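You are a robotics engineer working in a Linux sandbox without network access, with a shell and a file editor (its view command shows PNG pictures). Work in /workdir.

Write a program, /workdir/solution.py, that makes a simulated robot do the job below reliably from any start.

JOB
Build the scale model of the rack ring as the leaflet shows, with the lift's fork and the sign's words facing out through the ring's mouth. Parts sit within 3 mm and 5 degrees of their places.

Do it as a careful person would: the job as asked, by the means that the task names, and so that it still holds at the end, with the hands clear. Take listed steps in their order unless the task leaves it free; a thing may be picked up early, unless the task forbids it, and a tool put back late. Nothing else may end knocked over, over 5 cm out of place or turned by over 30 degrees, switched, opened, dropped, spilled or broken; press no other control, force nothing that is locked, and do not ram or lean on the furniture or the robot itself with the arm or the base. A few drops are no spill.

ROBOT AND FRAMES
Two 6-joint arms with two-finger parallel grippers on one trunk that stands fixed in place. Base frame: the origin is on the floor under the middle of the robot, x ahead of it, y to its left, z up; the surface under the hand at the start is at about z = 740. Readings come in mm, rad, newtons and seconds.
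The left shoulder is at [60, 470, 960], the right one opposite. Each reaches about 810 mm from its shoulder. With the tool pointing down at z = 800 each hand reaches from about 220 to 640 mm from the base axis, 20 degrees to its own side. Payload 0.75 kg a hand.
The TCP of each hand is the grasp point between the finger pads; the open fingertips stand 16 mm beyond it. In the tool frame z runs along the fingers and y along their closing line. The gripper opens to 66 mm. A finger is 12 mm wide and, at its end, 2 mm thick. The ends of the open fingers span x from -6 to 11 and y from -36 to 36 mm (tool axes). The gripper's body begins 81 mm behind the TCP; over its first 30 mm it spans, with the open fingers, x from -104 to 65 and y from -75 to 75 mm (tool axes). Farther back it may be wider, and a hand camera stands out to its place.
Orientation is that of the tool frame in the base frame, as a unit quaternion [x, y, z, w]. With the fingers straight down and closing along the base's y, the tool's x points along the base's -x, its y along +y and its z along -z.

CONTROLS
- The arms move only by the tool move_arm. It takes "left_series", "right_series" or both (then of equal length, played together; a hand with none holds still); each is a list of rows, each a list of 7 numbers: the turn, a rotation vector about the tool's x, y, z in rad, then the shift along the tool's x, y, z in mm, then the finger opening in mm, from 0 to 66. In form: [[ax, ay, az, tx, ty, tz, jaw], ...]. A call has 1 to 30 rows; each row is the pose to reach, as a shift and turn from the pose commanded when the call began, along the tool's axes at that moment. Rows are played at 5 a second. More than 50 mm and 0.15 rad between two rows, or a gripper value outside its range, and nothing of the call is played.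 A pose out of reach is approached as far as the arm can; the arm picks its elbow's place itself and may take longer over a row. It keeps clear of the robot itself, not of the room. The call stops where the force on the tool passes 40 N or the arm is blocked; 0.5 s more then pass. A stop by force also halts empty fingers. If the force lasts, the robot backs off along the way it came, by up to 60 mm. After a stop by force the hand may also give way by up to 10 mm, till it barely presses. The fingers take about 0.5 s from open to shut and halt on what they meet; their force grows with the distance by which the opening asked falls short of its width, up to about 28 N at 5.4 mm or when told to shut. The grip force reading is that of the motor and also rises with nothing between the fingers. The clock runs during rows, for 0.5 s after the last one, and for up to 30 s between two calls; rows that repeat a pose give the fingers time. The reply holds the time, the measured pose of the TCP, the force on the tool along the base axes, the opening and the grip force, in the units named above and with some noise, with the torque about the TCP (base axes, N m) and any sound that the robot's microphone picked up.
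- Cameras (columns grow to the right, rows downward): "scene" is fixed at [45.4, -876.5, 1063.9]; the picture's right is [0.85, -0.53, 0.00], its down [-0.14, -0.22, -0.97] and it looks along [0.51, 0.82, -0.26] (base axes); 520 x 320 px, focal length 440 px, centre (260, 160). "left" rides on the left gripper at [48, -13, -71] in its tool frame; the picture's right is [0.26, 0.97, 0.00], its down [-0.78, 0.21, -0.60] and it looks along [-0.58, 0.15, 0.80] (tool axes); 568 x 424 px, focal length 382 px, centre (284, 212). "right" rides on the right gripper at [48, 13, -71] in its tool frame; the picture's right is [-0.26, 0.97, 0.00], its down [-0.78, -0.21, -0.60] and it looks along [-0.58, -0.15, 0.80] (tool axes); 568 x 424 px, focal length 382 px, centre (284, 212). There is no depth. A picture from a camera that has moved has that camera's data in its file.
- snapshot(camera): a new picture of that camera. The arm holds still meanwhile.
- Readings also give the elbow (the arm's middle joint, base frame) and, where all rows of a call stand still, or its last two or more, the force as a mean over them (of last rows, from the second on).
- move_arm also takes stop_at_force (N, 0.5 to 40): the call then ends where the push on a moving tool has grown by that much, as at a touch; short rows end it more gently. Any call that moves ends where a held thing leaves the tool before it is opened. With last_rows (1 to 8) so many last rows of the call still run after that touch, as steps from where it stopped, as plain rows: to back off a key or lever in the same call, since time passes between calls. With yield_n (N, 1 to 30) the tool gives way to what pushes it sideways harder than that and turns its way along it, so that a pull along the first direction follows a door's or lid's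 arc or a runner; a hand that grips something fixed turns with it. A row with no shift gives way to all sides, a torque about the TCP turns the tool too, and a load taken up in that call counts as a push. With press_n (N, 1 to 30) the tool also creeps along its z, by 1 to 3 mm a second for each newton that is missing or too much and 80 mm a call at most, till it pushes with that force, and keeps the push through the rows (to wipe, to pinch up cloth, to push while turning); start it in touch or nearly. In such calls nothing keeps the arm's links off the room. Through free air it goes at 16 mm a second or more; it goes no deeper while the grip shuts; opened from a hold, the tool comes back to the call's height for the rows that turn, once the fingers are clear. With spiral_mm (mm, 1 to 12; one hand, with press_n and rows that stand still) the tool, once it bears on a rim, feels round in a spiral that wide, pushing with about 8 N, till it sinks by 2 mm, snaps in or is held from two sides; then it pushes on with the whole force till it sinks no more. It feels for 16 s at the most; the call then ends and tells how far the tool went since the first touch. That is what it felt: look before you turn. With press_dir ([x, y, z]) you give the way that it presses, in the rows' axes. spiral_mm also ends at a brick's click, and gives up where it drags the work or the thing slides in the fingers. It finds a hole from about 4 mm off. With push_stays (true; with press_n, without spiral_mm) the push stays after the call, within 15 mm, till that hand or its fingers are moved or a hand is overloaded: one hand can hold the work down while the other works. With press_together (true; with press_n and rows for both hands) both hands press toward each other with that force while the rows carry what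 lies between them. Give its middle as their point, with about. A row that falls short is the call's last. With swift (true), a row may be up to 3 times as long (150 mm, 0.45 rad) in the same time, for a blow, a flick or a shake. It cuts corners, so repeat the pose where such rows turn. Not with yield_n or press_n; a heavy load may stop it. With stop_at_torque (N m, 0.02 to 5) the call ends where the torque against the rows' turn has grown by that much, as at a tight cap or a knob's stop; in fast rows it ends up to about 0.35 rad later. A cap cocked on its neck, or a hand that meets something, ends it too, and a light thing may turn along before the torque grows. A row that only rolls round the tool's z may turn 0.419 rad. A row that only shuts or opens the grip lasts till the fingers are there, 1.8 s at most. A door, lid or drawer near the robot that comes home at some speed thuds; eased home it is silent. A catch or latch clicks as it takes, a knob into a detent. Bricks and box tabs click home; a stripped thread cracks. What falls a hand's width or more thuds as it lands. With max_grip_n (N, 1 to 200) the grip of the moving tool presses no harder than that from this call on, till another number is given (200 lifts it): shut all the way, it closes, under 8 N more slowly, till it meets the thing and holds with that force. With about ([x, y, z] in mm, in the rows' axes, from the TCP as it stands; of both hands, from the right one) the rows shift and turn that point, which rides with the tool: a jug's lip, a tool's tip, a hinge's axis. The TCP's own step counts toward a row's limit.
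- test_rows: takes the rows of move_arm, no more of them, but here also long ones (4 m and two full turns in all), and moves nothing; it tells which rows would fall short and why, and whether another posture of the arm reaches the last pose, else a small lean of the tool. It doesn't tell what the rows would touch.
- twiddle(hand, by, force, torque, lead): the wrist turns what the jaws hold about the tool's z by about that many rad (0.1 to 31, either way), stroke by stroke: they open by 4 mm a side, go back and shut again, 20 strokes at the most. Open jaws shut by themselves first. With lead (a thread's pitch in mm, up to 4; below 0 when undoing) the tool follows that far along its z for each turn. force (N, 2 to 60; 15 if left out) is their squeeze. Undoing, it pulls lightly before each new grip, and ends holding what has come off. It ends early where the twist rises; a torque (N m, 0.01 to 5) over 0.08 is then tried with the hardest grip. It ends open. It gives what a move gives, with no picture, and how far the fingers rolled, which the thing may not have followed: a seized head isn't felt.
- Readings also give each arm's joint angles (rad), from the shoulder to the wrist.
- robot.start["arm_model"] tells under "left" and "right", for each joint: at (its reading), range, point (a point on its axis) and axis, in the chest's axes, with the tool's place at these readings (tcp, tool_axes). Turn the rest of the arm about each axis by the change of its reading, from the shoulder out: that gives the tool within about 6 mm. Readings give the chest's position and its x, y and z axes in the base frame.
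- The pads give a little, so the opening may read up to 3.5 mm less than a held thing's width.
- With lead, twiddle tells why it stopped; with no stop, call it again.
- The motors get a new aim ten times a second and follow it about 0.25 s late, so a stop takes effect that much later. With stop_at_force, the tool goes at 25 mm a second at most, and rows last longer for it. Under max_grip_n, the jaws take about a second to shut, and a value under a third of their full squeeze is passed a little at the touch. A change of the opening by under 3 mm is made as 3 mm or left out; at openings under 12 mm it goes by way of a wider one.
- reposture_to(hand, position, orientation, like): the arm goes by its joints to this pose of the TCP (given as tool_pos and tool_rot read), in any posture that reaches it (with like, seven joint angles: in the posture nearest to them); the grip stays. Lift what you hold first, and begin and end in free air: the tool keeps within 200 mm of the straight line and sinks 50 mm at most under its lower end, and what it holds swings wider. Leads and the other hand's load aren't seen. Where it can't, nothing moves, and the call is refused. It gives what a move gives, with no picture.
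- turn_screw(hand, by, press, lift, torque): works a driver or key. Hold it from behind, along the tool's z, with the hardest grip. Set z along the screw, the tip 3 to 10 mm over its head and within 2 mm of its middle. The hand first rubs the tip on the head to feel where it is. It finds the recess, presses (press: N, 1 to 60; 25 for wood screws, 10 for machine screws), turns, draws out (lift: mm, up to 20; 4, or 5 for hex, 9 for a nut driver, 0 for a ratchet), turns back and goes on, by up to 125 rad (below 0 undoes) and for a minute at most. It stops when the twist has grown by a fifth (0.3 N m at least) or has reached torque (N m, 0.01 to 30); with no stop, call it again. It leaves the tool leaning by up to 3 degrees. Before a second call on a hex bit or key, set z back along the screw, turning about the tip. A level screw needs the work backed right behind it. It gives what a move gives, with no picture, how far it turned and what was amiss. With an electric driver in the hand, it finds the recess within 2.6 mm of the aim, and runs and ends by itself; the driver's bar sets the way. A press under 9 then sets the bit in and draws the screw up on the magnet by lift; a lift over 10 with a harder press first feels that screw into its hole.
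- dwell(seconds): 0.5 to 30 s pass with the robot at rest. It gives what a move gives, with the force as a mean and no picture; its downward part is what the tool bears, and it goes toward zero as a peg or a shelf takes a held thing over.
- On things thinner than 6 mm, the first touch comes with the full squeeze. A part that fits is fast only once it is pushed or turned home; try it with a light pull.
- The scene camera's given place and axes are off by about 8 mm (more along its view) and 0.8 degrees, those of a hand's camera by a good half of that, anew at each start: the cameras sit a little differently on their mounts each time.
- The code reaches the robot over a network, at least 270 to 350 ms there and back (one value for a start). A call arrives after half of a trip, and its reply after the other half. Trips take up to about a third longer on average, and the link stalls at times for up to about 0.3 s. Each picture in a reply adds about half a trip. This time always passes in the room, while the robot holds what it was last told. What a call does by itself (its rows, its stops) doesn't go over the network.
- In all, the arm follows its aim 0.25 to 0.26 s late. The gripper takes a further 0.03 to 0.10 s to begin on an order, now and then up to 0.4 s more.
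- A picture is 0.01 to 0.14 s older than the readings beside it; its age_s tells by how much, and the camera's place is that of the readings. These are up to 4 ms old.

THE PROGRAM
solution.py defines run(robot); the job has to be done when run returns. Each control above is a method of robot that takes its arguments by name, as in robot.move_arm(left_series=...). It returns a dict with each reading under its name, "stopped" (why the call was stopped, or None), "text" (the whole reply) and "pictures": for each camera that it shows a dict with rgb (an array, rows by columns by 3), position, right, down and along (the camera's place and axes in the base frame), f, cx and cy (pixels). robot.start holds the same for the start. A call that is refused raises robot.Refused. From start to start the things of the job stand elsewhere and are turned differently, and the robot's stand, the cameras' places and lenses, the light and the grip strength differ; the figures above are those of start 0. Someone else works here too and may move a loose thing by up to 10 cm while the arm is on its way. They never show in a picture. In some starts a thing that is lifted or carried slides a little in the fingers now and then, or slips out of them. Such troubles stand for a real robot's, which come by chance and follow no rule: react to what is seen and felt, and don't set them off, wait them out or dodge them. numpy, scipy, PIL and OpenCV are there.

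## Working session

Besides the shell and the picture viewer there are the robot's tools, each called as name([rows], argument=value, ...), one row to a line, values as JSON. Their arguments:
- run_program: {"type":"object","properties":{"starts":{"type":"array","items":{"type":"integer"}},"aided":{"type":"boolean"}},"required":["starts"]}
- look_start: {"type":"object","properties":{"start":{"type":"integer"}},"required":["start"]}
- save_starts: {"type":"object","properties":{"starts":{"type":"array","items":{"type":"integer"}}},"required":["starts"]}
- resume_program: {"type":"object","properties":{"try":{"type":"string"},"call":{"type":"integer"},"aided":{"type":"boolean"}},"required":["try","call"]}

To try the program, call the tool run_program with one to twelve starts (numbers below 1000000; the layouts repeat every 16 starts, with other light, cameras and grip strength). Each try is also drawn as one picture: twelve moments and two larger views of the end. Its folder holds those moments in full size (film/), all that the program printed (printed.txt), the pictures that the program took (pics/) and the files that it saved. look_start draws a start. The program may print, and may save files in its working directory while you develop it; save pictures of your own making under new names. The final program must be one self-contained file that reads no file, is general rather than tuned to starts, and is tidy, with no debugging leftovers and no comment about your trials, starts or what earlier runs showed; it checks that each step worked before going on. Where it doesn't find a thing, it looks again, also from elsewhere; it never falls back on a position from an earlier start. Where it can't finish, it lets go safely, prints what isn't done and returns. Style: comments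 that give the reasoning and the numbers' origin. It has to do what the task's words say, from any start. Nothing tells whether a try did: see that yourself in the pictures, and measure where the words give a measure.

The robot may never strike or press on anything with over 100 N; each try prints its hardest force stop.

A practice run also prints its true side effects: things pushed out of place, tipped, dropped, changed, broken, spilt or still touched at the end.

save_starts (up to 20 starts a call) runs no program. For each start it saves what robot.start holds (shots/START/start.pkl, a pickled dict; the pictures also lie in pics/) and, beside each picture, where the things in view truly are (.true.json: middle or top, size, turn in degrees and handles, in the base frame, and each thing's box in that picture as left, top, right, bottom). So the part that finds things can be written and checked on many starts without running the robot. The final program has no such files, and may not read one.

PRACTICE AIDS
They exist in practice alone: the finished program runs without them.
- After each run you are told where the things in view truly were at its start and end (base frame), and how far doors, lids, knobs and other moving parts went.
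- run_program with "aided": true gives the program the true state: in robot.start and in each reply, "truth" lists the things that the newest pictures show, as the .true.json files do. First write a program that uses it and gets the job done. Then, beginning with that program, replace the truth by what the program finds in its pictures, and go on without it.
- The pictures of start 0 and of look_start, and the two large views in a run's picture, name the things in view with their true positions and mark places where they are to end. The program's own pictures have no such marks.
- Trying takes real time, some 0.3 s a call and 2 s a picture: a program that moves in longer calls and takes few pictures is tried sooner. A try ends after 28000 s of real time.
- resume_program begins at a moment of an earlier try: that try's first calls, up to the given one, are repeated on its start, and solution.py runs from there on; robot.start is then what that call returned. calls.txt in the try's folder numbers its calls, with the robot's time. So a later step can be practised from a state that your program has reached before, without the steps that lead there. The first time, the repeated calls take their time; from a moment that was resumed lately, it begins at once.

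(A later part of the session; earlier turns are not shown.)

```bash
cd /workdir; cat src/e_fit.py; cat src/f_find.py
```

```text
# ======================================================================================
# Fitting shapes to pictures by their edges
# ======================================================================================

class Var:
    """A pose that a fit may change, with what is known of it beforehand.

    spread is the doubt in its three turns (degrees) and its three shifts (mm); None holds it fixed."""

    def __init__(self, T, spread=None):
        self.T, self.prior, self.spread, self.free = T, T, spread, spread is not None
        if self.free:
            self.info = np.diag((np.asarray(spread) * np.repeat([DEG, 1], 3)) ** -2)


def product(chain):
    T = np.eye(4)
    for var in chain:
        T = T @ var.T
    return T


def leverage(chain, P, direction, index):
    """How far the nudges of a chain's free Vars move world points along the given directions."""
    J, parent = np.zeros((len(P), 6 * len(index))), np.eye(4)
    for var in chain:
        here = parent @ var.T
        if var in index:
            k, R = 6 * index[var], parent[:3, :3]
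            J[:, k:k + 6] += np.c_[np.cross(P - here[:3, 3], direction) @ R, direction @ R]
        parent = here
    return J


def soften(edges, blur):
    """Blur a field of edges so that a lone edge keeps its size, and no crowd of them passes 1."""
    pairs = np.ascontiguousarray(edges, np.complex64)[..., None].view(np.float32)
    soft = cv2.GaussianBlur(pairs, (0, 0), blur).view(np.complex64)[..., 0] * blur * 2.5
    return soft / np.maximum(np.abs(soft), 1)


class Picture:
    """One picture, with its gradients in brightness and two colour differences."""

    # Colour differences are weighted up: white parts on pale wood differ mostly in hue.
    MIX = np.array([[0.333, 0.333, 0.333], [0.7, -0.7, 0], [0.5, 0.5, -1.0]], np.float32)

    def __init__(self, shot):
        self.rgb = np.asarray(shot["rgb"], np.uint8)
        self.f, self.c = float(shot["f"]), np.array([shot["cx"], shot["cy"]]) - 0.5
        axes = np.c_[shot["right"], shot["down"], shot["along"]]
        self.given = pose(Rotation.from_matrix(axes).as_matrix(), shot["position"])
        self.size = np.array(self.rgb.shape[1::-1])
        image = cv2.GaussianBlur(self.rgb.astype(np.float32) @ self.MIX.T, (0, 0), 0.6)
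        self.gx = cv2.Sobel(image, -1, 1, 0, scale=1 / 8)
        self.gy = cv2.Sobel(image, -1, 0, 1, scale=1 / 8)
        self.grain = max(0.7, float(np.percentile(np.hypot(norm(self.gx), norm(self.gy)), 40)))
        self.glare = cv2.erode(cv2.blur(self.rgb[..., 1], (3, 3)), np.ones((5, 5))) > 245  # white shows no edge here
        self.fields = {}

    def thin(self):
        """Edges, one pixel wide, as numbers of size up to 1 whose angle is twice their normal's.

        Summed along a shape's edges, true edges then add up while clutter cancels out."""
        g = (self.gx * self.gx - self.gy * self.gy).sum(2) + 2j * (self.gx * self.gy).sum(2)
        full, angle = np.sqrt(np.abs(g)).astype(np.float32), np.angle(g).astype(np.float32) / 2
        rows, columns = np.indices(full.shape, np.float32)
        size = np.maximum(full - 1.8 * self.grain, 0)
        for sign in (1, -1):
            size *= full >= cv2.remap(full, columns + sign * np.cos(angle), rows + sign * np.sin(angle), cv2.INTER_LINEAR)
        return size / (size + 2) * np.exp(2j * angle)

    def field(self, blur):
        if blur not in self.fields:
            self.fields[blur] = np.pad(soften(self.thin, blur), 1)
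        return self.fields[blur]

    def agreement(self, uv, normal, blur):
        """From -1 to 1: how well the picture shows an edge with this normal at these pixels."""
        at = np.clip(np.rint(uv).astype(int) + 1, 0, self.size + 1)
        return (self.field(blur)[at[..., 1], at[..., 0]] * (normal[..., 0] - 1j * normal[..., 1]) ** 2).real

    def project(self, P):
        """Pixels of points given in the camera's frame."""
        return self.f * P[..., :2] / np.maximum(P[..., 2:], 1.0) + self.c

    def inside(self, uv, margin=2):
        return ((uv > margin) & (uv < self.size - 1 - margin)).all(-1)

    def edges_near(self, uv, normal, reach, most=4):
        """The strongest edges across each normal: their offsets (px) and their credibility (0 to 1)."""
        steps = np.arange(-reach - 1, reach + 2)
        along = normal[:, ::-1] * [-1, 1]
        across, askew = 0, 0
        for side in (-1.2, 0, 1.2):  # a short stretch of the edge evens out grain and jags
            at = (uv + side * along)[:, None] + steps[:, None] * normal[:, None]
            gx, gy = (cv2.remap(g, at.astype(np.float32), None, cv2.INTER_CUBIC) for g in (self.gx, self.gy))
            across = across + (gx * normal[:, :1, None] + gy * normal[:, 1:, None]) / 3
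            askew = askew + (gx * along[:, :1, None] + gy * along[:, 1:, None]) / 3
        across, askew = norm(across), norm(askew)[:, 1:-1]
        before, here, after = across[:, :-2], across[:, 1:-1], across[:, 2:]
        peak = (here >= before) & (here > after)
        offset = steps[1:-1] + 0.5 * (after - before) / np.maximum(2 * here - before - after, 1e-6)
        strength = np.maximum(here - 2 * askew - 1.2 * self.grain, 0) * peak
        # Sharpening leaves a faint echo beside each strong edge.
        strength *= here > 0.3 * cv2.dilate(here.astype(np.float32), np.ones((1, 7)))
        best = np.argsort(-strength, 1)[:, :most]
        strength = np.take_along_axis(strength, best, 1)
        return np.take_along_axis(offset, best, 1).clip(-reach - 1, reach + 1), strength / (strength + 3.0)


class Sight:
    """One shape in one picture. Camera and shape are each placed by a chain of Vars."""

    def __init__(self, picture, camera, shape, chain, blockers=()):
        self.picture, self.camera, self.shape, self.chain = picture, camera, shape, chain
        self.blockers = blockers  # blockers: (shape, chain, mm to grow it by)

    def relative(self):
        return inv(product(self.camera)) @ product(self.chain)

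    def unhidden(self, eye, P, keep):
        keep = keep[~self.shape.hides(eye, P[keep], -self.shape.plump)]
        here = product(self.chain)
        for other, chain, grow in self.blockers:
            if len(keep):
                to_other = inv(product(chain)) @ here
                keep = keep[~other.hides(carry(to_other, eye), carry(to_other, P[keep]), grow)]
        return keep

    def choose(self, margin=2):
        """Pick the edge points that can be seen, and weigh them by the length of edge they stand for."""
        shape, picture, M = self.shape, self.picture, self.relative()
        eye, P = inv(M)[:3, 3], carry(M, shape.P)
        facing = np.einsum("nkd,nd->nk", shape.faces, eye - shape.P)
        keep = np.flatnonzero((P[:, 2] > 15) & picture.inside(picture.project(P), margin) & (facing.prod(1) <= 0))
        keep = self.unhidden(eye, shape.P, keep)
        uv = picture.project(P[keep])
        along = picture.project(carry(M, shape.P[keep] + 0.1 * shape.step[keep])) - uv
        length, along = 10 * norm(along), unit(along)
        weight = shape.weight[keep] * np.minimum(length / 4, 1)
        if len(keep) > 1:  # two edges within 2.5 px blur into one that lies at neither
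            i, j = cKDTree(uv).query_pairs(4.0, output_type="ndarray").T
            apart = np.abs(cross2(along[i], uv[j] - uv[i]))
            close = (np.abs(cross2(along[i], along[j])) < 0.25) & (apart > 0.35) & (apart < 2.5)
            close &= shape.edge[keep[i]] != shape.edge[keep[j]]
            weight[np.unique(np.r_[i[close], j[close]])] *= 0.25
        self.keep, self.uv, self.weight = keep, uv, weight
        self.normal = along[:, ::-1] * [1, -1]

    def measure(self, reach):
        self.choose()
        self.offset = self.credit = np.zeros((0, 4))
        if len(self.keep):
            self.offset, self.credit = self.picture.edges_near(self.uv, self.normal, reach)

    def leave_to(self, rival):
        """Pass over the edges that another shape accounts for better, like a painted field's round a section's foot."""
        if len(self.keep) and len(rival.keep):
            spots = self.uv[:, None] + self.offset[..., None] * self.normal[:, None]
            far, k = cKDTree(rival.uv).query(spots)
            across = np.abs(((spots - rival.uv[k]) * rival.normal[k]).sum(-1))
            alike = np.abs(cross2(self.normal[:, None], rival.normal[k])) < 0.3
            self.credit = self.credit * ~(alike & (far < 8) & (across < np.minimum(2, np.abs(self.offset))))

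    def errors(self, blur):
        """Per point: how far (px) the matching edge lies along the normal, and how sure the match is."""
        uv = self.picture.project(carry(self.relative(), self.shape.P[self.keep]))
        miss = self.offset - ((uv - self.uv) * self.normal).sum(1)[:, None]
        like = self.credit * np.exp(-0.5 * (miss / blur) ** 2)
        total = like.sum(1)
        return (like * miss).sum(1) / (total + 1e-9), total / (total + 0.12)

    def equations(self, index, sure, noise):
        """The px that each free Var's nudges move the points across their edges, and the points' weights."""
        C = product(self.camera)
        P = carry(product(self.chain), self.shape.P[self.keep])
        Pc = carry(inv(C), P)
        slope = np.c_[self.normal, -(self.normal * Pc[:, :2]).sum(1) / Pc[:, 2]] * self.picture.f / Pc[:, 2:]
        slope = slope @ C[:3, :3].T
        # Points of one edge share its errors, so a long edge counts less than its points.
        w, edge = self.weight * sure, self.shape.edge[self.keep]
        w = w / (1 + np.bincount(edge, w)[edge] / 12) / noise ** 2
        return leverage(self.chain, P, slope, index) - leverage(self.camera, P, slope, index), w

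    def colours(self):
        """For each coloured patch in view, its colour and whether the picture shows it there."""
        M, seen = self.relative(), []
        eye = inv(M)[:3, 3]
        P = np.array([p for _, p, _ in self.shape.patches]).reshape(-1, 3)
        uv = self.picture.project(carry(M, P))
        for k in self.unhidden(eye, P, np.flatnonzero(self.picture.inside(uv))):
            colour, point, normal = self.shape.patches[k]
            if unit(eye - point) @ normal > 0.25:
                rgb = cv2.getRectSubPix(self.picture.rgb, (3, 3), tuple(uv[k])).mean((0, 1))
                seen.append((colour, is_colour(colour, rgb)))
        return seen


def is_colour(name, rgb):
    """Told mostly by hue, with wide limits, as exposure and colour cast vary a lot."""
    hue, saturation, value = cv2.cvtColor(np.float32([[rgb]]), cv2.COLOR_RGB2HSV)[0, 0]
    return {"red": (hue < 16 or hue > 335) and saturation > 0.22, "orange": 10 < hue < 48 and saturation > 0.45,
            "green": 85 < hue < 170 and saturation > 0.15, "blue": 195 < hue < 250 and saturation > 0.3,
            "grey": saturation < 0.25, "pale": saturation < 0.25 and value > 50, "dark": saturation < 0.3 and value < 190}[name]


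def cross2(a, b):
    return a[..., 0] * b[..., 1] - a[..., 1] * b[..., 0]


def free_vars(sights):
    return {v: k for k, v in enumerate(dict.fromkeys(v for s in sights for v in s.camera + s.chain if v.free))}


def fit(sights, reaches):
    """Move the free Vars till the shapes' edges lie on the pictures' edges; returns their covariance.

    Every point is drawn softly to all edges near it, and the softness shrinks with the reach (px)."""
    index = free_vars(sights)
    if not index:
        return None
    for reach in reaches:
        for s in sights:
            s.measure(reach)
        for s, rival in itertools.permutations(sights, 2):
            if s.picture is rival.picture:
                s.leave_to(rival)
        for blur in np.geomspace(reach / 2, max(reach / 5, 0.6), 4):
            H = block_diag(*(v.info for v in index))
            g = H @ np.concatenate([gap(v.prior, v.T) for v in index])
            for s in sights:
                if len(s.keep):
                    miss, sure = s.errors(blur)
                    J, w = s.equations(index, sure, 0.6 * blur)
                    H += J.T @ (w[:, None] * J)
                    g += J.T @ (w * miss)
            for v, step in zip(index, np.linalg.solve(H, g).reshape(-1, 6)):
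                v.T = nudged(v.T, step)
    return np.linalg.inv(H)


def support(sights):
    """How many points' worth of edge should show, and the share of it that does."""
    due = found = 0.0
    for s in sights:
        s.measure(3)
        sure, glare = s.errors(0.9)[1], s.picture.glare[tuple(np.rint(s.uv).astype(int).T[::-1])]
        due, found = due + s.weight @ np.where(glare, 0.25 + 0.75 * sure, 1), found + s.weight @ sure
    return due, found / (due + 1e-9)


def colour_match(sights, unseen=1.0):
    """The share of patches that look right, for the colour that does worst; `unseen` where none is in view."""
    seen = [patch for s in sights for patch in s.colours()]
    return min((np.mean([right for name, right in seen if name == colour]) for colour, _ in seen), default=unseen)


def scan(sights, moves, blur, margin=-20):
    """How well the pictures would fit if the shape were moved so (poses in its own frame)."""
    score = np.zeros(len(moves))
    for s in sights:
        s.choose(margin)
        every = 1 + len(s.keep) // 100
        P, step, weight = s.shape.P[s.keep[::every]], s.shape.step[s.keep[::every]], s.weight[::every] * every
        for k in range(0, len(moves), 4000):
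            M = s.relative() @ moves[k:k + 4000]
            uv = s.picture.project(carry(M, P))
            along = unit(s.picture.project(carry(M, P + 0.1 * step)) - uv)
            score[k:k + 4000] += s.picture.agreement(uv, along[..., ::-1] * [1, -1], blur) @ weight
    return score


def jog(var, sights, rank):
    """Try a shape's Var all over its wide doubts (2.5 mm or degrees and more), so that a fit begins at the right edges.

    With a rank over 0, so many better peaks are passed over."""
    if not sights:
        return
    chain, pitch = sights[0].chain, np.repeat([1.2 / sights[0].shape.radius / DEG, 1.2], 3)
    rows = grid(*(within(1.6 * doubt, step) if doubt >= 2.5 else [0] for doubt, step in zip(var.spread, pitch)))
    tried, rest = changes(rows), product(chain[chain.index(var) + 1:])
    tried = pose(tried[:, :3, :3] @ var.T[:3, :3], var.T[:3, 3] + rows[:, 3:])
    score = scan(sights, inv(var.T @ rest) @ tried @ rest, 2.5) / (sum(s.weight.sum() for s in sights) + 10)
    score -= 0.015 * norm(rows / var.spread) ** 2
    for _ in range(rank):
        score[np.abs((rows - rows[score.argmax()]) / pitch).max(1) < 2.5] = -np.inf
    var.T = tried[score.argmax()] if np.isfinite(score.max()) else var.T


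def aim_search(sights, turn_by, roll_by, blur=2.0, most=3):
    """The likeliest turns of the camera (up to so many rad) that bring the shapes onto the picture's edges."""
    for s in sights:
        s.choose()
    if sum(len(s.keep) for s in sights) < 5:
        return []
    picture, camera = sights[0].picture, product(sights[0].camera)
    P = np.vstack([carry(s.relative(), s.shape.P[s.keep]) for s in sights])
    normal, weight = np.vstack([s.normal for s in sights]), np.hstack([s.weight for s in sights])
    some = np.linspace(0, len(P) - 1, min(len(P), 260)).astype(int)
    P, normal, weight = P[some], normal[some], weight[some]
    pitch = 1.5 * blur / picture.f
    spread = np.sqrt(np.mean(norm(picture.project(P) - picture.project(P).mean(0)) ** 2)) + 1
    pans = np.arange(-turn_by, turn_by + 1e-9, pitch)
    rolls = np.linspace(-roll_by, roll_by, 1 + 2 * int(np.ceil(roll_by * spread / (1.5 * blur))))
    axis = unit(P.mean(0))
    across = unit(np.cross(Y, axis))
    turns = Rotation.from_rotvec(grid(pans, pans) @ np.array([across, np.cross(axis, across)])).as_matrix()
    score = np.array([picture.agreement(picture.project((P @ rot(axis * roll).T) @ turns.transpose(0, 2, 1)),
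                                        normal, blur) @ weight for roll in rolls])
    best = score.max(0).reshape(len(pans), -1).astype(np.float32)
    peaks = np.flatnonzero(best == cv2.dilate(best, np.ones((5, 5))))
    peaks = peaks[np.argsort(-best.flat[peaks])][:most]
    return [camera @ pose((turns[k] @ rot(axis * rolls[score[:, k].argmax()])).T) for k in peaks]


class Chart:
    """The edges of several views, projected down onto level planes, for finding things that stand.

    A thing's level edges fall on one another at their own height only, so other edges fade."""

    def __init__(self, views, area, cell):
        self.origin, self.cell, self.shots = np.array(area[::2], float), cell, []
        self.size = np.array([fft.next_fast_len(int(n)) for n in (area[1::2] - self.origin) / cell])
        self.level, self.candidates = functools.cache(self.level), functools.cache(self.candidates)
        for view in views:
            picture, camera = view.picture, view.camera()
            v, u = np.nonzero((np.abs(picture.thin) > 0.15) & view.past_fingers())
            edges, uv = picture.thin[v, u], np.c_[u, v] - picture.c
            along = np.c_[-np.sin(np.angle(edges) / 2), np.cos(np.angle(edges) / 2)]
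            rays = [np.c_[(uv + k * along) / picture.f, np.ones(len(uv))] @ camera[:3, :3].T for k in (0, 1)]
            steep = unit(rays[0])[:, 2] < -0.35
            self.shots.append((view, np.abs(edges[steep]), [r[steep, :2] / r[steep, 2:] for r in rays]))

    def level(self, z):
        """The spectrum of the mean edges at this height."""
        total, cover, coarse = 0, 0.3, self.size // 5
        cells = self.origin + (np.indices(coarse).reshape(2, -1).T + 0.5) * self.cell * self.size / coarse
        for view, strength, slopes in self.shots:
            eye = view.camera()[:3, 3]
            a, b = ((eye[:2] + (z - eye[2]) * slope - self.origin) / self.cell for slope in slopes)
            inside = ((a > 0) & (a < self.size - 1)).all(1)
            total = total + soften(splat(a[inside], (b - a)[inside], strength[inside], self.size), 1.2)
            cover = cover + view.shows(at_height(cells, z), view.camera(), 20 * DEG)
        return fft.fft2(total / cv2.resize(np.float32(cover).reshape(coarse), self.size[::-1]))

    def candidates(self, shape, turns, floor, most):
        """The poses, standing at that height, in which a shape's chief level edges match best."""
        chief = (np.abs(shape.step[:, 2]) < 1e-6) & (shape.weight == 1)
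        P, step = (shape.P[chief] - shape.centre * [1, 1, 0]), shape.step[chief]
        best, best_yaw = np.full(self.size, -1, np.float32), np.zeros(self.size)
        steps = int(0.8 * np.pi * norm(P[:, :2]).max() / self.cell / turns) + 2
        for yaw in np.linspace(0, 2 * np.pi / turns, steps, endpoint=False):
            spectrum, R = 0, rot(Z * yaw)[:2, :2]
            for z in np.unique(P[:, 2].round()):
                at = P[:, 2].round() == z
                mask = splat(P[at, :2] @ R.T / self.cell, step[at, :2] @ R.T, 1.0, self.size)
                spectrum = spectrum + self.level(floor + z) * fft.fft2(mask).conj()
            score = fft.ifft2(spectrum).real
            best_yaw[score > best] = yaw
            best = np.maximum(best, score)
        peaks = np.argwhere(best == cv2.dilate(best, np.ones((7, 7))))
        peaks = peaks[np.argsort(-best[tuple(peaks.T)])[:most]]
        return [flat(*(self.origin + self.cell * at), floor, best_yaw[tuple(at)]) @ shift(shape.centre * [-1, -1, 0])
                for at in peaks]


def splat(points, steps, strength, size):
    """Short pieces of edge summed into cells (which wrap round), each by its length and twice its angle."""
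    cells = np.zeros(size, np.complex64)
    values = strength * (steps[:, 0] + 1j * steps[:, 1]) ** 2 / np.maximum(norm(steps), 1e-9)
    np.add.at(cells, tuple((np.rint(points).astype(int) % size).T), values.astype(np.complex64))
    return cells
```

```bash
cd /workdir; cat src/c_shape.py src/d_parts.py; cat tools/x_log.py
```

```text
# ======================================================================================
# Shapes: convex solids, which hide things and collide, and points along the visible edges
# ======================================================================================

def rect(x0, x1, y0, y1):
    return np.array([[x0, y0], [x1, y0], [x1, y1], [x0, y1]], float)


def square(width):
    return rect(-width / 2, width / 2, -width / 2, width / 2)


def arc(radius, first, last, pieces):
    a = np.linspace(first, last, pieces + 1) * DEG
    return radius * np.c_[np.cos(a), np.sin(a)]


def circle(radius, pieces=24):
    return arc(radius, 0, 360, pieces)[:-1]


def at_height(outline, z):
    return np.c_[outline, np.full(len(outline), float(z))]


class Solid:
    """A convex body as its corners and its planes (normal, offset; negative inside)."""

    def __init__(self, corners):
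        self.corners = np.asarray(corners, float)
        box = np.c_[np.r_[np.eye(3), -np.eye(3)], np.r_[-self.corners.max(0), self.corners.min(0)]]
        self.planes = np.unique(np.r_[ConvexHull(self.corners).equations, box].round(5), axis=0)
        self.centre = (self.corners.min(0) + self.corners.max(0)) / 2
        self.radius = norm(self.corners - self.centre).max()

    def distance(self, P):
        """Signed distance of points; a little too small off the corners, which errs on the safe side."""
        return (P @ self.planes[:, :3].T + self.planes[:, 3]).max(-1)

    def hides(self, eye, P, grow):
        """Which of the points lie behind this body (grown by so many mm), seen from the eye."""
        rays = P - eye
        u = np.clip(rays @ (self.centre - eye) / (rays * rays).sum(1), 0, 1)
        near = np.flatnonzero(norm(eye + u[:, None] * rays - self.centre) < self.radius + 2 * max(grow, 0))
        hidden = np.zeros(len(P), bool)
        if len(near):
            outside = self.planes[:, :3] @ eye + self.planes[:, 3] - grow
            rate = rays[near] @ self.planes[:, :3].T
            rate[np.abs(rate) < 1e-9] = 1e-9
            meet = -outside / rate
            enter = np.where(rate < 0, meet, 0).max(1)
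            leave = np.where(rate > 0, meet, 1).min(1)
            hidden[near] = np.maximum(enter, 0) < np.minimum(leave, 1)
        return hidden


class Shape:
    """A rigid thing as the cameras see it. Edge points lie `spacing` mm apart, up to `plump` mm within its solids."""

    def __init__(self, spacing, plump=0.12):
        self.spacing, self.plump = spacing, plump
        self.solids, self.rows, self.patches = [], [], []
        self.lines = 0

    def count(self, length):
        return max(1, int(round(length / self.spacing)))

    def line(self, a, b, weight=1.0, faces=None):
        """An edge from a to b. With faces (two normals) it shows only where it is the outline."""
        a, b = np.asarray(a, float), np.asarray(b, float)
        n = self.count(norm(b - a))
        faces = np.zeros(6) if faces is None else np.ravel(faces)
        for u in (np.arange(n) + 0.5) / n:
            self.rows.append(np.r_[a + u * (b - a), (b - a) / n, faces, weight, self.lines])
        self.lines += 1

    def curve(self, points, weight=1.0):
        """A row of short lines that count as one edge."""
        first = self.lines
            self.lines = first
            self.line(a, b, weight)

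    def loop(self, points, weight=1.0):
        closed = np.r_[points, points[:1]]
        if len(points) > 8:
            self.curve(closed, weight)
        else:
            for a, b in zip(closed, closed[1:]):
                self.line(a, b, weight)

    def body(self, low, high, edges=(1, 1, 1), solid=True, rounded=False):
        """A body between two rings of points; edges weighs its low ring, its sides and its high ring."""
        if solid:
            self.solids.append(Solid(np.r_[low, high]))
        if edges[0]:
            self.loop(low, edges[0])
        if edges[2]:
            self.loop(high, edges[2])
        if edges[1]:
            normals = unit(np.cross(np.roll(low, -1, 0) - low, high - low))
            for k in range(len(low)):
                self.line(low[k], high[k], edges[1], (normals[k - 1], normals[k]) if rounded else None)

    def prism(self, outline, z0, z1, edges=(1, 1, 1), top=None, place=np.eye(4), **options):
        low, high = at_height(outline, z0), at_height(outline if top is None else top, z1)
        self.body(carry(place, low), carry(place, high), edges, **options)

    def patch(self, colour, points, normal=Z):
        """Points of the surface that show this colour."""
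        self.patches += [(colour, np.asarray(p, float), np.asarray(normal, float)) for p in points]

    def done(self):
        rows = np.array(self.rows)
        self.P, self.step, self.faces = rows[:, :3], rows[:, 3:6], rows[:, 6:12].reshape(-1, 2, 3)
        self.weight, self.edge = rows[:, 12], rows[:, 13].astype(int)
        self.corners = np.vstack([s.corners for s in self.solids])
        self.centre = (self.corners.min(0) + self.corners.max(0)) / 2
        self.radius = norm(self.corners - self.centre).max()
        return self

    def distance(self, P):
        return np.min([s.distance(P) for s in self.solids], 0)

    def hides(self, eye, P, grow):
        hidden = np.zeros(len(P), bool)
        rays = P - eye
        u = np.clip(rays @ (self.centre - eye) / (rays * rays).sum(1), 0, 1)
        near = np.flatnonzero(norm(eye + u[:, None] * rays - self.centre) < self.radius + 2 * max(grow, 0))
        if len(near):
            hidden[near] = np.any([s.hides(eye, P[near], grow) for s in self.solids], 0)
        return hidden


# ======================================================================================
# The kit. Outer sizes are nominal, details are measured from close-up pictures (to about 0.1 mm).
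# Each part's origin is the middle of its underside. The ring's mouth is the board's -y.
# ======================================================================================

DECK = 12.0  # the board's top above the table
FIELDS = {"green": -30, "right": 30, "back": 90, "left": 150, "red": 210}  # degrees round the stud
PEG_RADIUS, PIN_RADIUS = 119.45, 105.2  # of the circles that pegs and top pins stand on
PEGS = np.vstack([arc(PEG_RADIUS, a - 10, a + 10, 1) for a in FIELDS.values()])
RACK_RADIUS, RACK_HEIGHT = 100.7, 108.0  # ring's centre to a section's origin; top of its caps
BAYS, BAY_IN, BAY_OUT = (-20, 0, 20), 93.0, 117.4
SOCKET_DEPTH, COLLAR_TOP, SLEEVE_AT, TRAY_AT, TRAY_FLOOR, SLOT_DEPTH = 15.0, 38.0, 22.1, -14.0, 3.0, 6.8
HOLDER_PLATE, HOLDER_SIGN_AT = 4.0, 62.0


def board_shape():
    s = Shape(4.0)
    s.prism(square(280), 2, DECK, (0.2, 0.3, 1))
    for name, a in FIELDS.items():
        outer, inner = (at_height(arc(r, a - 29.06, a + 29.06, 8), DECK) for r in (132.45, 80.07))
        s.curve(outer)
        s.curve(inner)
        s.line(outer[0], inner[0])
        s.line(outer[-1], inner[-1])
        if name in ("red", "green"):
            s.patch(name, at_height(arc(100, a - 22, a + 22, 5), DECK))
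    s.spacing = 1.5
    for at in PEGS:
        s.prism(at + circle(2.42, 12), DECK, DECK + 6, (0.5, 0.5, 0), rounded=True)
    s.prism(square(11.8), DECK, DECK + 5.3, (1, 0.5, 0.5))
    s.prism(square(11.8), DECK + 5.3, DECK + 7.05, (0, 0, 1), top=square(10.3))
    return s.done()


def bay_frame(angle):
    """A frame at the ring's centre, seen from a rack section, whose y runs through this bay."""
    return shift(0, -RACK_RADIUS, 0) @ turn(Z * angle * DEG)


@functools.cache
def rack_shape(colour, pin_bay=None):
    s = Shape(2.0)
    outer, inner = (arc(r, 90 - 29.35, 90 + 29.35, 6) - [0, RACK_RADIUS] for r in (128.4, 84.0))
    for k in (0, 2, 4):
        s.prism(np.r_[outer[k:k + 3], inner[k:k + 3:2]], 0, 2.8, (0, 0, 0))
    for z, weight in ((2.8, 1), (0, 0.3)):
        s.curve(at_height(outer, z), weight)
        s.curve(at_height(inner, z), weight)
        for k in (0, -1):
            s.line(np.r_[outer[k], z], np.r_[inner[k], z], weight)
    for at in arc(PEG_RADIUS, 80, 100, 1) - [0, RACK_RADIUS]:
        s.loop(at_height(at + circle(2.8, 12), 2.8), 0.5)
    for a in BAYS:
        s.prism(rect(-15.25, 15.25, BAY_IN, BAY_OUT), 2.8, RACK_HEIGHT, (0, 0.4, 1), place=bay_frame(a))
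        s.prism(rect(-10, 10, BAY_IN - 8, BAY_IN), 8, 103, (0, 0, 0), place=bay_frame(a))  # bins jut out here
        s.patch("pale", carry(bay_frame(a), grid((-9, 9), (99, 111), [RACK_HEIGHT])))
    if pin_bay:
        s.spacing, at = 1.2, bay_frame(pin_bay) @ shift(0, PIN_RADIUS, 0)
        s.prism(circle(1.88, 12), RACK_HEIGHT, RACK_HEIGHT + 10, (1, 1, 0), place=at, rounded=True)
    rim = np.r_[arc(123.5, 64, 74, 2), arc(123.5, 86, 94, 2), arc(123.5, 106, 116, 2), arc(88, 65, 115, 6)]
    s.patch(colour, at_height(rim - [0, RACK_RADIUS], 2.8))
    return s.done()


def pedestal_shape():
    s = Shape(1.2)
    s.prism(circle(21), 0, 2.8, (0.3, 0, 1))
    s.prism(circle(14.9), 2.8, 26.1, (0.3, 1, 1), rounded=True)
    s.loop(at_height(square(12.25), 26.1))
    s.patch("pale", at_height(circle(11.5, 8), 26.1))
    return s.done()


def mast_shape():
    s = Shape(1.2)
    s.prism(square(8.2), 0, 3, (0.5, 0.5, 0.5), top=square(12.2))
    s.prism(square(12.2), 3, 34.5, (0, 1, 0))
    s.prism(square(18.05), 34.5, 37.8, (1, 0.5, 1))
    s.prism(square(12.2), 37.8, 85, (0.5, 1, 1))
    s.prism(square(12.2), 85, 88, (0, 0.3, 0.7), top=square(8.2))
    return s.done()


def fork_shape():
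    s = Shape(1.2)
    s.prism(square(19.8) + [0, SLEEVE_AT], 0, 18, (0.6, 1, 1))
    s.loop(at_height(square(12.5) + [0, SLEEVE_AT], 18))
    s.prism(rect(-13, 13, 4, 12.1), 0, 2.8, (0.5, 0, 1))
    s.prism(rect(-13, 13, -32, 4), 0, 7.55, (0.6, 0.6, 1))
    s.loop(at_height(rect(-10.75, 10.75, -29.75, 1.75), 7.55))
    s.patch("orange", grid((-5, 5), (-22, -14, -6), [7.6]))
    return s.done()


def bin_shape():
    s = Shape(1.2)
    s.prism(rect(-8.5, 8.5, -13.6, 13.6), 0, 16.4, top=rect(-9.95, 9.95, -15, 15), rounded=True)
    s.loop(at_height(rect(-8.4, 8.4, -13.45, 13.45), 16.4), 0.5)
    s.patch("blue", grid((-5, 5), (-9, 0, 9), [16.5]))
    return s.done()


def beam_shape():
    s = Shape(2.0)
    s.prism(rect(-75.5, 75.5, -11.05, 11.05), 0, 8.9, (0.6, 0.6, 1))
    s.loop(at_height(rect(-40.85, 40.85, -1.87, 1.87), 8.9))
    s.spacing = 1.0
    for x in (-67.55, 67.55):
        s.loop(at_height(circle(2.78, 12) + [x, 0], 8.9))
    s.patch("pale", grid((-55, -25, 25, 55), (-6.5, 6.5), [8.9]))
    return s.done()


def sign_shape():
    """The words are on the -y face."""
    s = Shape(1.5)
    s.prism(rect(-40, 40, -1.6, 1.6), 0, 31.8)
    return s.done()


def holder_shape():
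    """The screwed-down plate that holds the mast (at its origin) and the sign."""
    s = Shape(3.0)
    s.prism(rect(-49.9, 49.9, -16.8, 73), 0, HOLDER_PLATE, (0.3, 0, 1))
    s.prism(square(21.7), HOLDER_PLATE, 17.6)
    s.prism(rect(-34.7, 34.7, -6.75, 6.75) + [0, HOLDER_SIGN_AT], HOLDER_PLATE, 11.2, (0.5, 0.5, 0.5))
    s.patch("dark", grid((-30, 30), (-8, 12, 42), [HOLDER_PLATE]))
    return s.done()


def leaflet_shape():
    """A card that leans back at 60 degrees. A fit may take its printed frame for its edge, hence the plumper body."""
    s = Shape(8.0, 12)
    side = np.array([[-96.5, 0], [96.5, 0], [56.5, 265]])
    s.body(*(np.c_[[x] * 3, side + [[-10, 0], [0, 0], [-5, 8]]] for x in (-218, 218)), (0, 0, 0))
    s.loop(np.array([[-210, *side[0]], [210, *side[0]], [210, *side[2]], [-210, *side[2]]]))
    return s.done()


# ======================================================================================
# The hand, in the tool's frame: outer sizes from the task, the rest measured from pictures
# ======================================================================================

PINCH = np.array([3.5, 0, 11.0])  # middle of the patch where the fingertips bear on a thing


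def finger_shape(sign):
    """The finger on the side of that sign, as it stands with the jaws shut."""
    def ring(z, x0, x1, y0, y1):
        return at_height(rect(x0, x1, y0, y1) * [1, sign], z)

    s = Shape(1.5)
    tip, middle = ring(14.85, -1.17, 8.84, -0.05, 1.58), ring(-30, -17.0, 17.3, 4.96, 22.98)
    middle[0, 1] = 4.35 * sign
    s.body(tip, middle, (0, 0, 0))
    for a, b, weight in ((tip[0], tip[1], 1), (tip[0], middle[0], 1), (tip[1], middle[1], 0.5), (tip[2], middle[2], 1)):
        s.line(a, b, weight)
    s.body(middle, ring(-60, -27.5, 21, 7.8, 28), (0, 0, 0))
    s.body(ring(-60, -27.5, 21, 7.8, 28), ring(-81, -20, 20, 7.5, 28), (0, 0, 0))
    knuckle = circle(10, 12) + [16.7, -48]
    s.body(*(np.c_[knuckle[:, 0], [y * sign] * 12, knuckle[:, 1]] for y in (7.2, 28)), (0, 0, 0))
    return s.done()


def palm_shape(side):
    s = Shape(50.0)
    s.prism(rect(-24, 24, -75, 75), -101, -76)
    s.prism(rect(-28, 28, -25, 25), -215, -101)
    s.prism(rect(-105, -40, -23, 23), -135, -102)
    s.prism(square(20) + [54, 15 * SENSE[side]], -90, -70)
    return s.done()


def hand_balls(side, jaw):
    """The hand as balls (x, y, z, radius), for keeping clear of things."""
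    finger = [(x, y, z, r) for z, y, r, xs in (
        (13.6, 1, 1.6, (0.3, 3.8, 7.3)), (10, 2.2, 2.3, (-0.6, 3.5, 7.6)), (5, 3.6, 3.3, (-1.5, 3, 7.5)),
        (-1, 5.4, 4.5, (-2.5, 2.5, 7.5)), (-8, 7.5, 6, (-4, 2, 8)), (-17, 10, 8, (-6, 1, 8)),
        (-28, 13.5, 10.5, (-8, 0, 8)), (-43, 17, 12, (-11, 2, 16)), (-57, 18, 13, (-16, 0, 14)),
        (-73, 18, 14, (-10, 10))) for x in xs]
    finger = np.array(finger) + [0, jaw / 2, 0, 0]
    rail = grid((-9, 9), np.linspace(-63, 63, 7), [-90], [18])
    rest = [(54, 15 * SENSE[side], -80, 15), (34, 9 * SENSE[side], -86, 10), (-42, 0, -118, 18)]
    return np.vstack([finger, finger * [1, -1, 1, 1], rail, rest, grid((-66, -88), (-9, 9), [-118], [22]),
                      grid([0], [0], (-130, -165, -200), [38])])


FINGERS = {sign: finger_shape(sign) for sign in (1, -1)}
PALMS = {side: palm_shape(side) for side in SHOULDER}




# ---- development harness (not part of the final program)
import pickle, time, traceback
np.set_printoptions(precision=2, suppress=True, linewidth=220)
_LOG = []; _CTX = dict(clock=0, calls=0, snaps=0, n=0, truth=[], force=0, text='')
_U = np.r_[[1 / DEG] * 3, 1, 1, 1]
def log(*a):
    with open('log.txt', 'a') as f: print(f"[{_CTX['calls']} {_CTX['clock']:.0f}s]", *a, file=f)
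def state_of(b):
    return dict(things={n: (t.T, t.seat, t.place, t.floor, t.base and t.base.name) for n, t in b.things.items()},
                arms={a.side: {k: (v.name if k == 'load' and v else v) for k, v in vars(a).items() if k not in ('robot', 'lens')} for a in b.arms},
                filled={k: v.name for k, v in b.filled.items()}, table_top=getattr(b, 'table_top', None), unseen=len(b.unseen))
def restore(b, st):
    for n, (T, seat, place, floor, *base) in st['things'].items():
        t = b.things[n]; t.T, t.seat, t.floor = T, seat, floor
        t.base = (base[0] and b.things[base[0]]) if base else b.board if seat is not None else None
        if isinstance(t, Part): t.place = place
    for a in b.arms:
        vars(a).update(st['arms'][a.side]); a.load = a.load and b.things[a.load]
    b.filled = {k: b.things[v] for k, v in st['filled'].items()}; b.table_top = st['table_top']
    if not st['unseen']: b.unseen = []
class Tap:
    def __init__(self, robot): self.r, self.start, self.Refused = robot, robot.start, robot.Refused
    def __getattr__(self, name):
        def call(**k):
            r = getattr(self.r, name)(**k)
            _CTX['calls'] += 1; _CTX['clock'] = r.get('clock', _CTX['clock']); _CTX['reply'] = r
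            if name == 'snapshot': _CTX['snaps'] += 1; _CTX['truth'] = r.get('truth', [])
            if r.get('stopped'): log('STOPPED', name, r['text'][:600])
            else:
                extra = [l for l in r['text'].split('\n') if any(w in l.lower() for w in ('sound', 'thud', 'click', 'heard', 'crack'))]
                if extra: log('HEARD', extra)
            return r
        return call
def wrap(cls, name, before=None, after=None):
    f = getattr(cls, name)
    def g(self, *a, **k):
        c = before(self, *a, **k) if before else None
        r = f(self, *a, **k)
        if after: after(self, r, c, *a, **k)
        return r
    setattr(cls, name, g)
def _look(self, view, c, arm): view.index = _CTX['snaps']
wrap(Lookout, 'look', after=_look)
def pack(views): return [(v.arm.side, v.index, {a.side: r for a, r in v.reads.items()}, {a.side: w for a, w in v.widths.items()}) for v in views]
def _m0(self, views, doubts, worker, *a, **k):
    _CTX['n'] += 1
    pickle.dump(dict(state=state_of(self), views=pack(views), doubts={t.name: d for t, d in doubts.items()}, worker=worker.side, truth=_CTX['truth']), open(f"m_{_CTX['n']:03d}.pkl", 'wb'))
    return {t: t.T for t in doubts}
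def _m1(self, amiss, old, views, doubts, worker, *a, **k):
    sc = Scene(self, doubts, worker); ss = sc.sights(views, doubts); out = []
    for t in doubts:
        sup = ' '.join('%d/%.2f' % support([s for s in ss if s.thing is t and s.view is v]) for v in views)
        out.append(f"{t.name[:8]} {sup} {gap(t.T, old[t]) * _U if t.T is not None and old[t] is not None else None}")
    log(f"m{_CTX['n']}", 'AMISS ' + str([t.name for t in amiss]) if amiss else '', ' | '.join(out))
wrap(Lookout, 'measure', _m0, _m1)
def _s0(self, by): return self.tool()
def _s1(self, r, T, by):
    d = gap(self.tool(), T) * _U
    log('    creep' if _CTX.get('in') else '   slide', np.array(by), '->', d[3:], 'F', _CTX['reply'][self.side + '_contact_force'], offs(self, *_CTX['aim']) if _CTX.get('aim') else 'z %.1f' % (self.load.T[2, 3] if self.load else self.tool()[2, 3]))
wrap(Arm, 'slide', _s0, _s1)
def _c0(self, *a): _CTX['in'] = True
def _c1(self, r, c, *a): _CTX['in'] = False; _CTX['creeps'] = _CTX.get('creeps', 0) + 1
wrap(Arm, 'creep', _c0, _c1)
def offs(self, frame, goal):
    m = gap(self.tool() @ frame, goal) * _U; R = rot(-Z * yaw_of(goal)); return np.r_[R @ m[:3], R @ m[3:]]
def _h0(self, frame, goal, *a): _CTX['creeps'] = 0; _CTX['aim'] = frame, goal
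def _h1(self, r, c, frame, goal, gate, depth):
    _CTX['aim'] = None; log('  home_in depth', depth, r, 'creeps', _CTX['creeps'], 'off', offs(self, frame, goal))
wrap(Arm, 'home_in', _h0, _h1)
wrap(Arm, 'poise', after=lambda self, r, c, frame, goal, gate: log('  poised', offs(self, frame, goal)))
wrap(Arm, 'glide', after=lambda self, r, c, T, pace, **k: log('  glide miss', gap(self.tool(), T) * _U))
wrap(Arm, 'grip', _s0 and (lambda self, j: self.tool()), lambda self, r, T, j: log('  grip', np.array(j), 'width', self.width, 'force', _CTX['reply'][self.side + '_finger_force'], 'moved', gap(self.tool(), T) * _U))
wrap(Bench, 'travel', after=lambda self, r, c, arm, goal, *a, **k: log('  travel', arm.side, 'to', arm.tool()[:3, 3], 'miss', gap(arm.tool(), forward(arm.side, goal)) * _U, 'width', arm.width))
wrap(Builder, 'pick', lambda self, m: log('PICK', m.part.name, m.arm.side, 'cost %.1f' % m.cost, 'lean %.0f' % np.degrees(np.arccos(-m.grasp[2, 2])), 'at', m.part.T[:3, 3], 'spot', None if m.spot is None else m.spot[:3, 3]))
wrap(Builder, 'lower', after=lambda self, h, c, *a, **k: log('  lowered to', h))
wrap(Builder, 'insert', lambda self, arm, *a: log('INSERT', arm.load.name, arm.load.place))
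wrap(Builder, 'set_down', lambda self, m: log('SET DOWN', m.part and m.part.name, None if m.spot is None else m.spot[:3, 3]))
wrap(Builder, 'sits', after=lambda self, r, c, p: log('SITS', p.name, r, gap(inv(self.board.T) @ p.T, seat_of(p.place)) * _U))
def _f0(self, place):
    log('======== ADVANCE', place); pickle.dump(state_of(self), open(f"cp_{_CTX['calls']}_{place.replace(' ', '')}.pkl", 'wb'))
wrap(Builder, 'advance', _f0)
def _sv(self, r, c):
    for t in self.things.values(): t.T is None or log('  found', t.name, t.T[:3, 3], '%.0f' % (yaw_of(t.T) / DEG))
wrap(Lookout, 'survey', after=_sv)
_SENT = []
wrap(Arm, 'send', lambda self, *a: self.trail.copy(), lambda self, r, c, aims, jaws: _SENT.append((_CTX['calls'], self.side, 'creep' if _CTX.get('in') else len(aims), self.aim, self.read, self.bias.copy(), c, self.load and self.load.name)))
wrap(Lookout, 'look', after=lambda self, r, c, arm: _SENT.extend((_CTX['calls'], a.side, 'look', a.aim, a.read, a.bias.copy(), a.trail, a.load and a.load.name) for a in self.arms))
wrap(Lookout, 'read_sign', after=lambda self, r, c: log('READ SIGN', r, '%.0f' % (yaw_of(self.things['sign'].T) / DEG)))
_print = print
def print(*a, **k):
    if 'file' not in k: log('PRINT', *a)
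    _print(*a, **k)
_run = run
RESUME = None
def run(robot):
    t0 = time.time()
    pickle.dump({k: v for k, v in robot.start.items()}, open('start.pkl', 'wb'))
    try:
        if RESUME:
            st = pickle.load(open(RESUME, 'rb')); start = robot.start
            tap = Tap(robot); tap.start = pickle.load(open(RESUME.rsplit('/', 1)[0] + '/start.pkl', 'rb'))
            pickle.dump(tap.start, open('start.pkl', 'wb'))
            Lookout.survey = lambda self: restore(self, st)
            _run(tap)
        else:
            _run(Tap(robot))
    except Exception:
        log(traceback.format_exc()); _print('CRASH', traceback.format_exc().strip().split('\n')[-1])
    pickle.dump(_SENT, open('sent.pkl', 'wb'))
    log('END real %.0f s' % (time.time() - t0), _CTX['snaps'], 'pictures')
```

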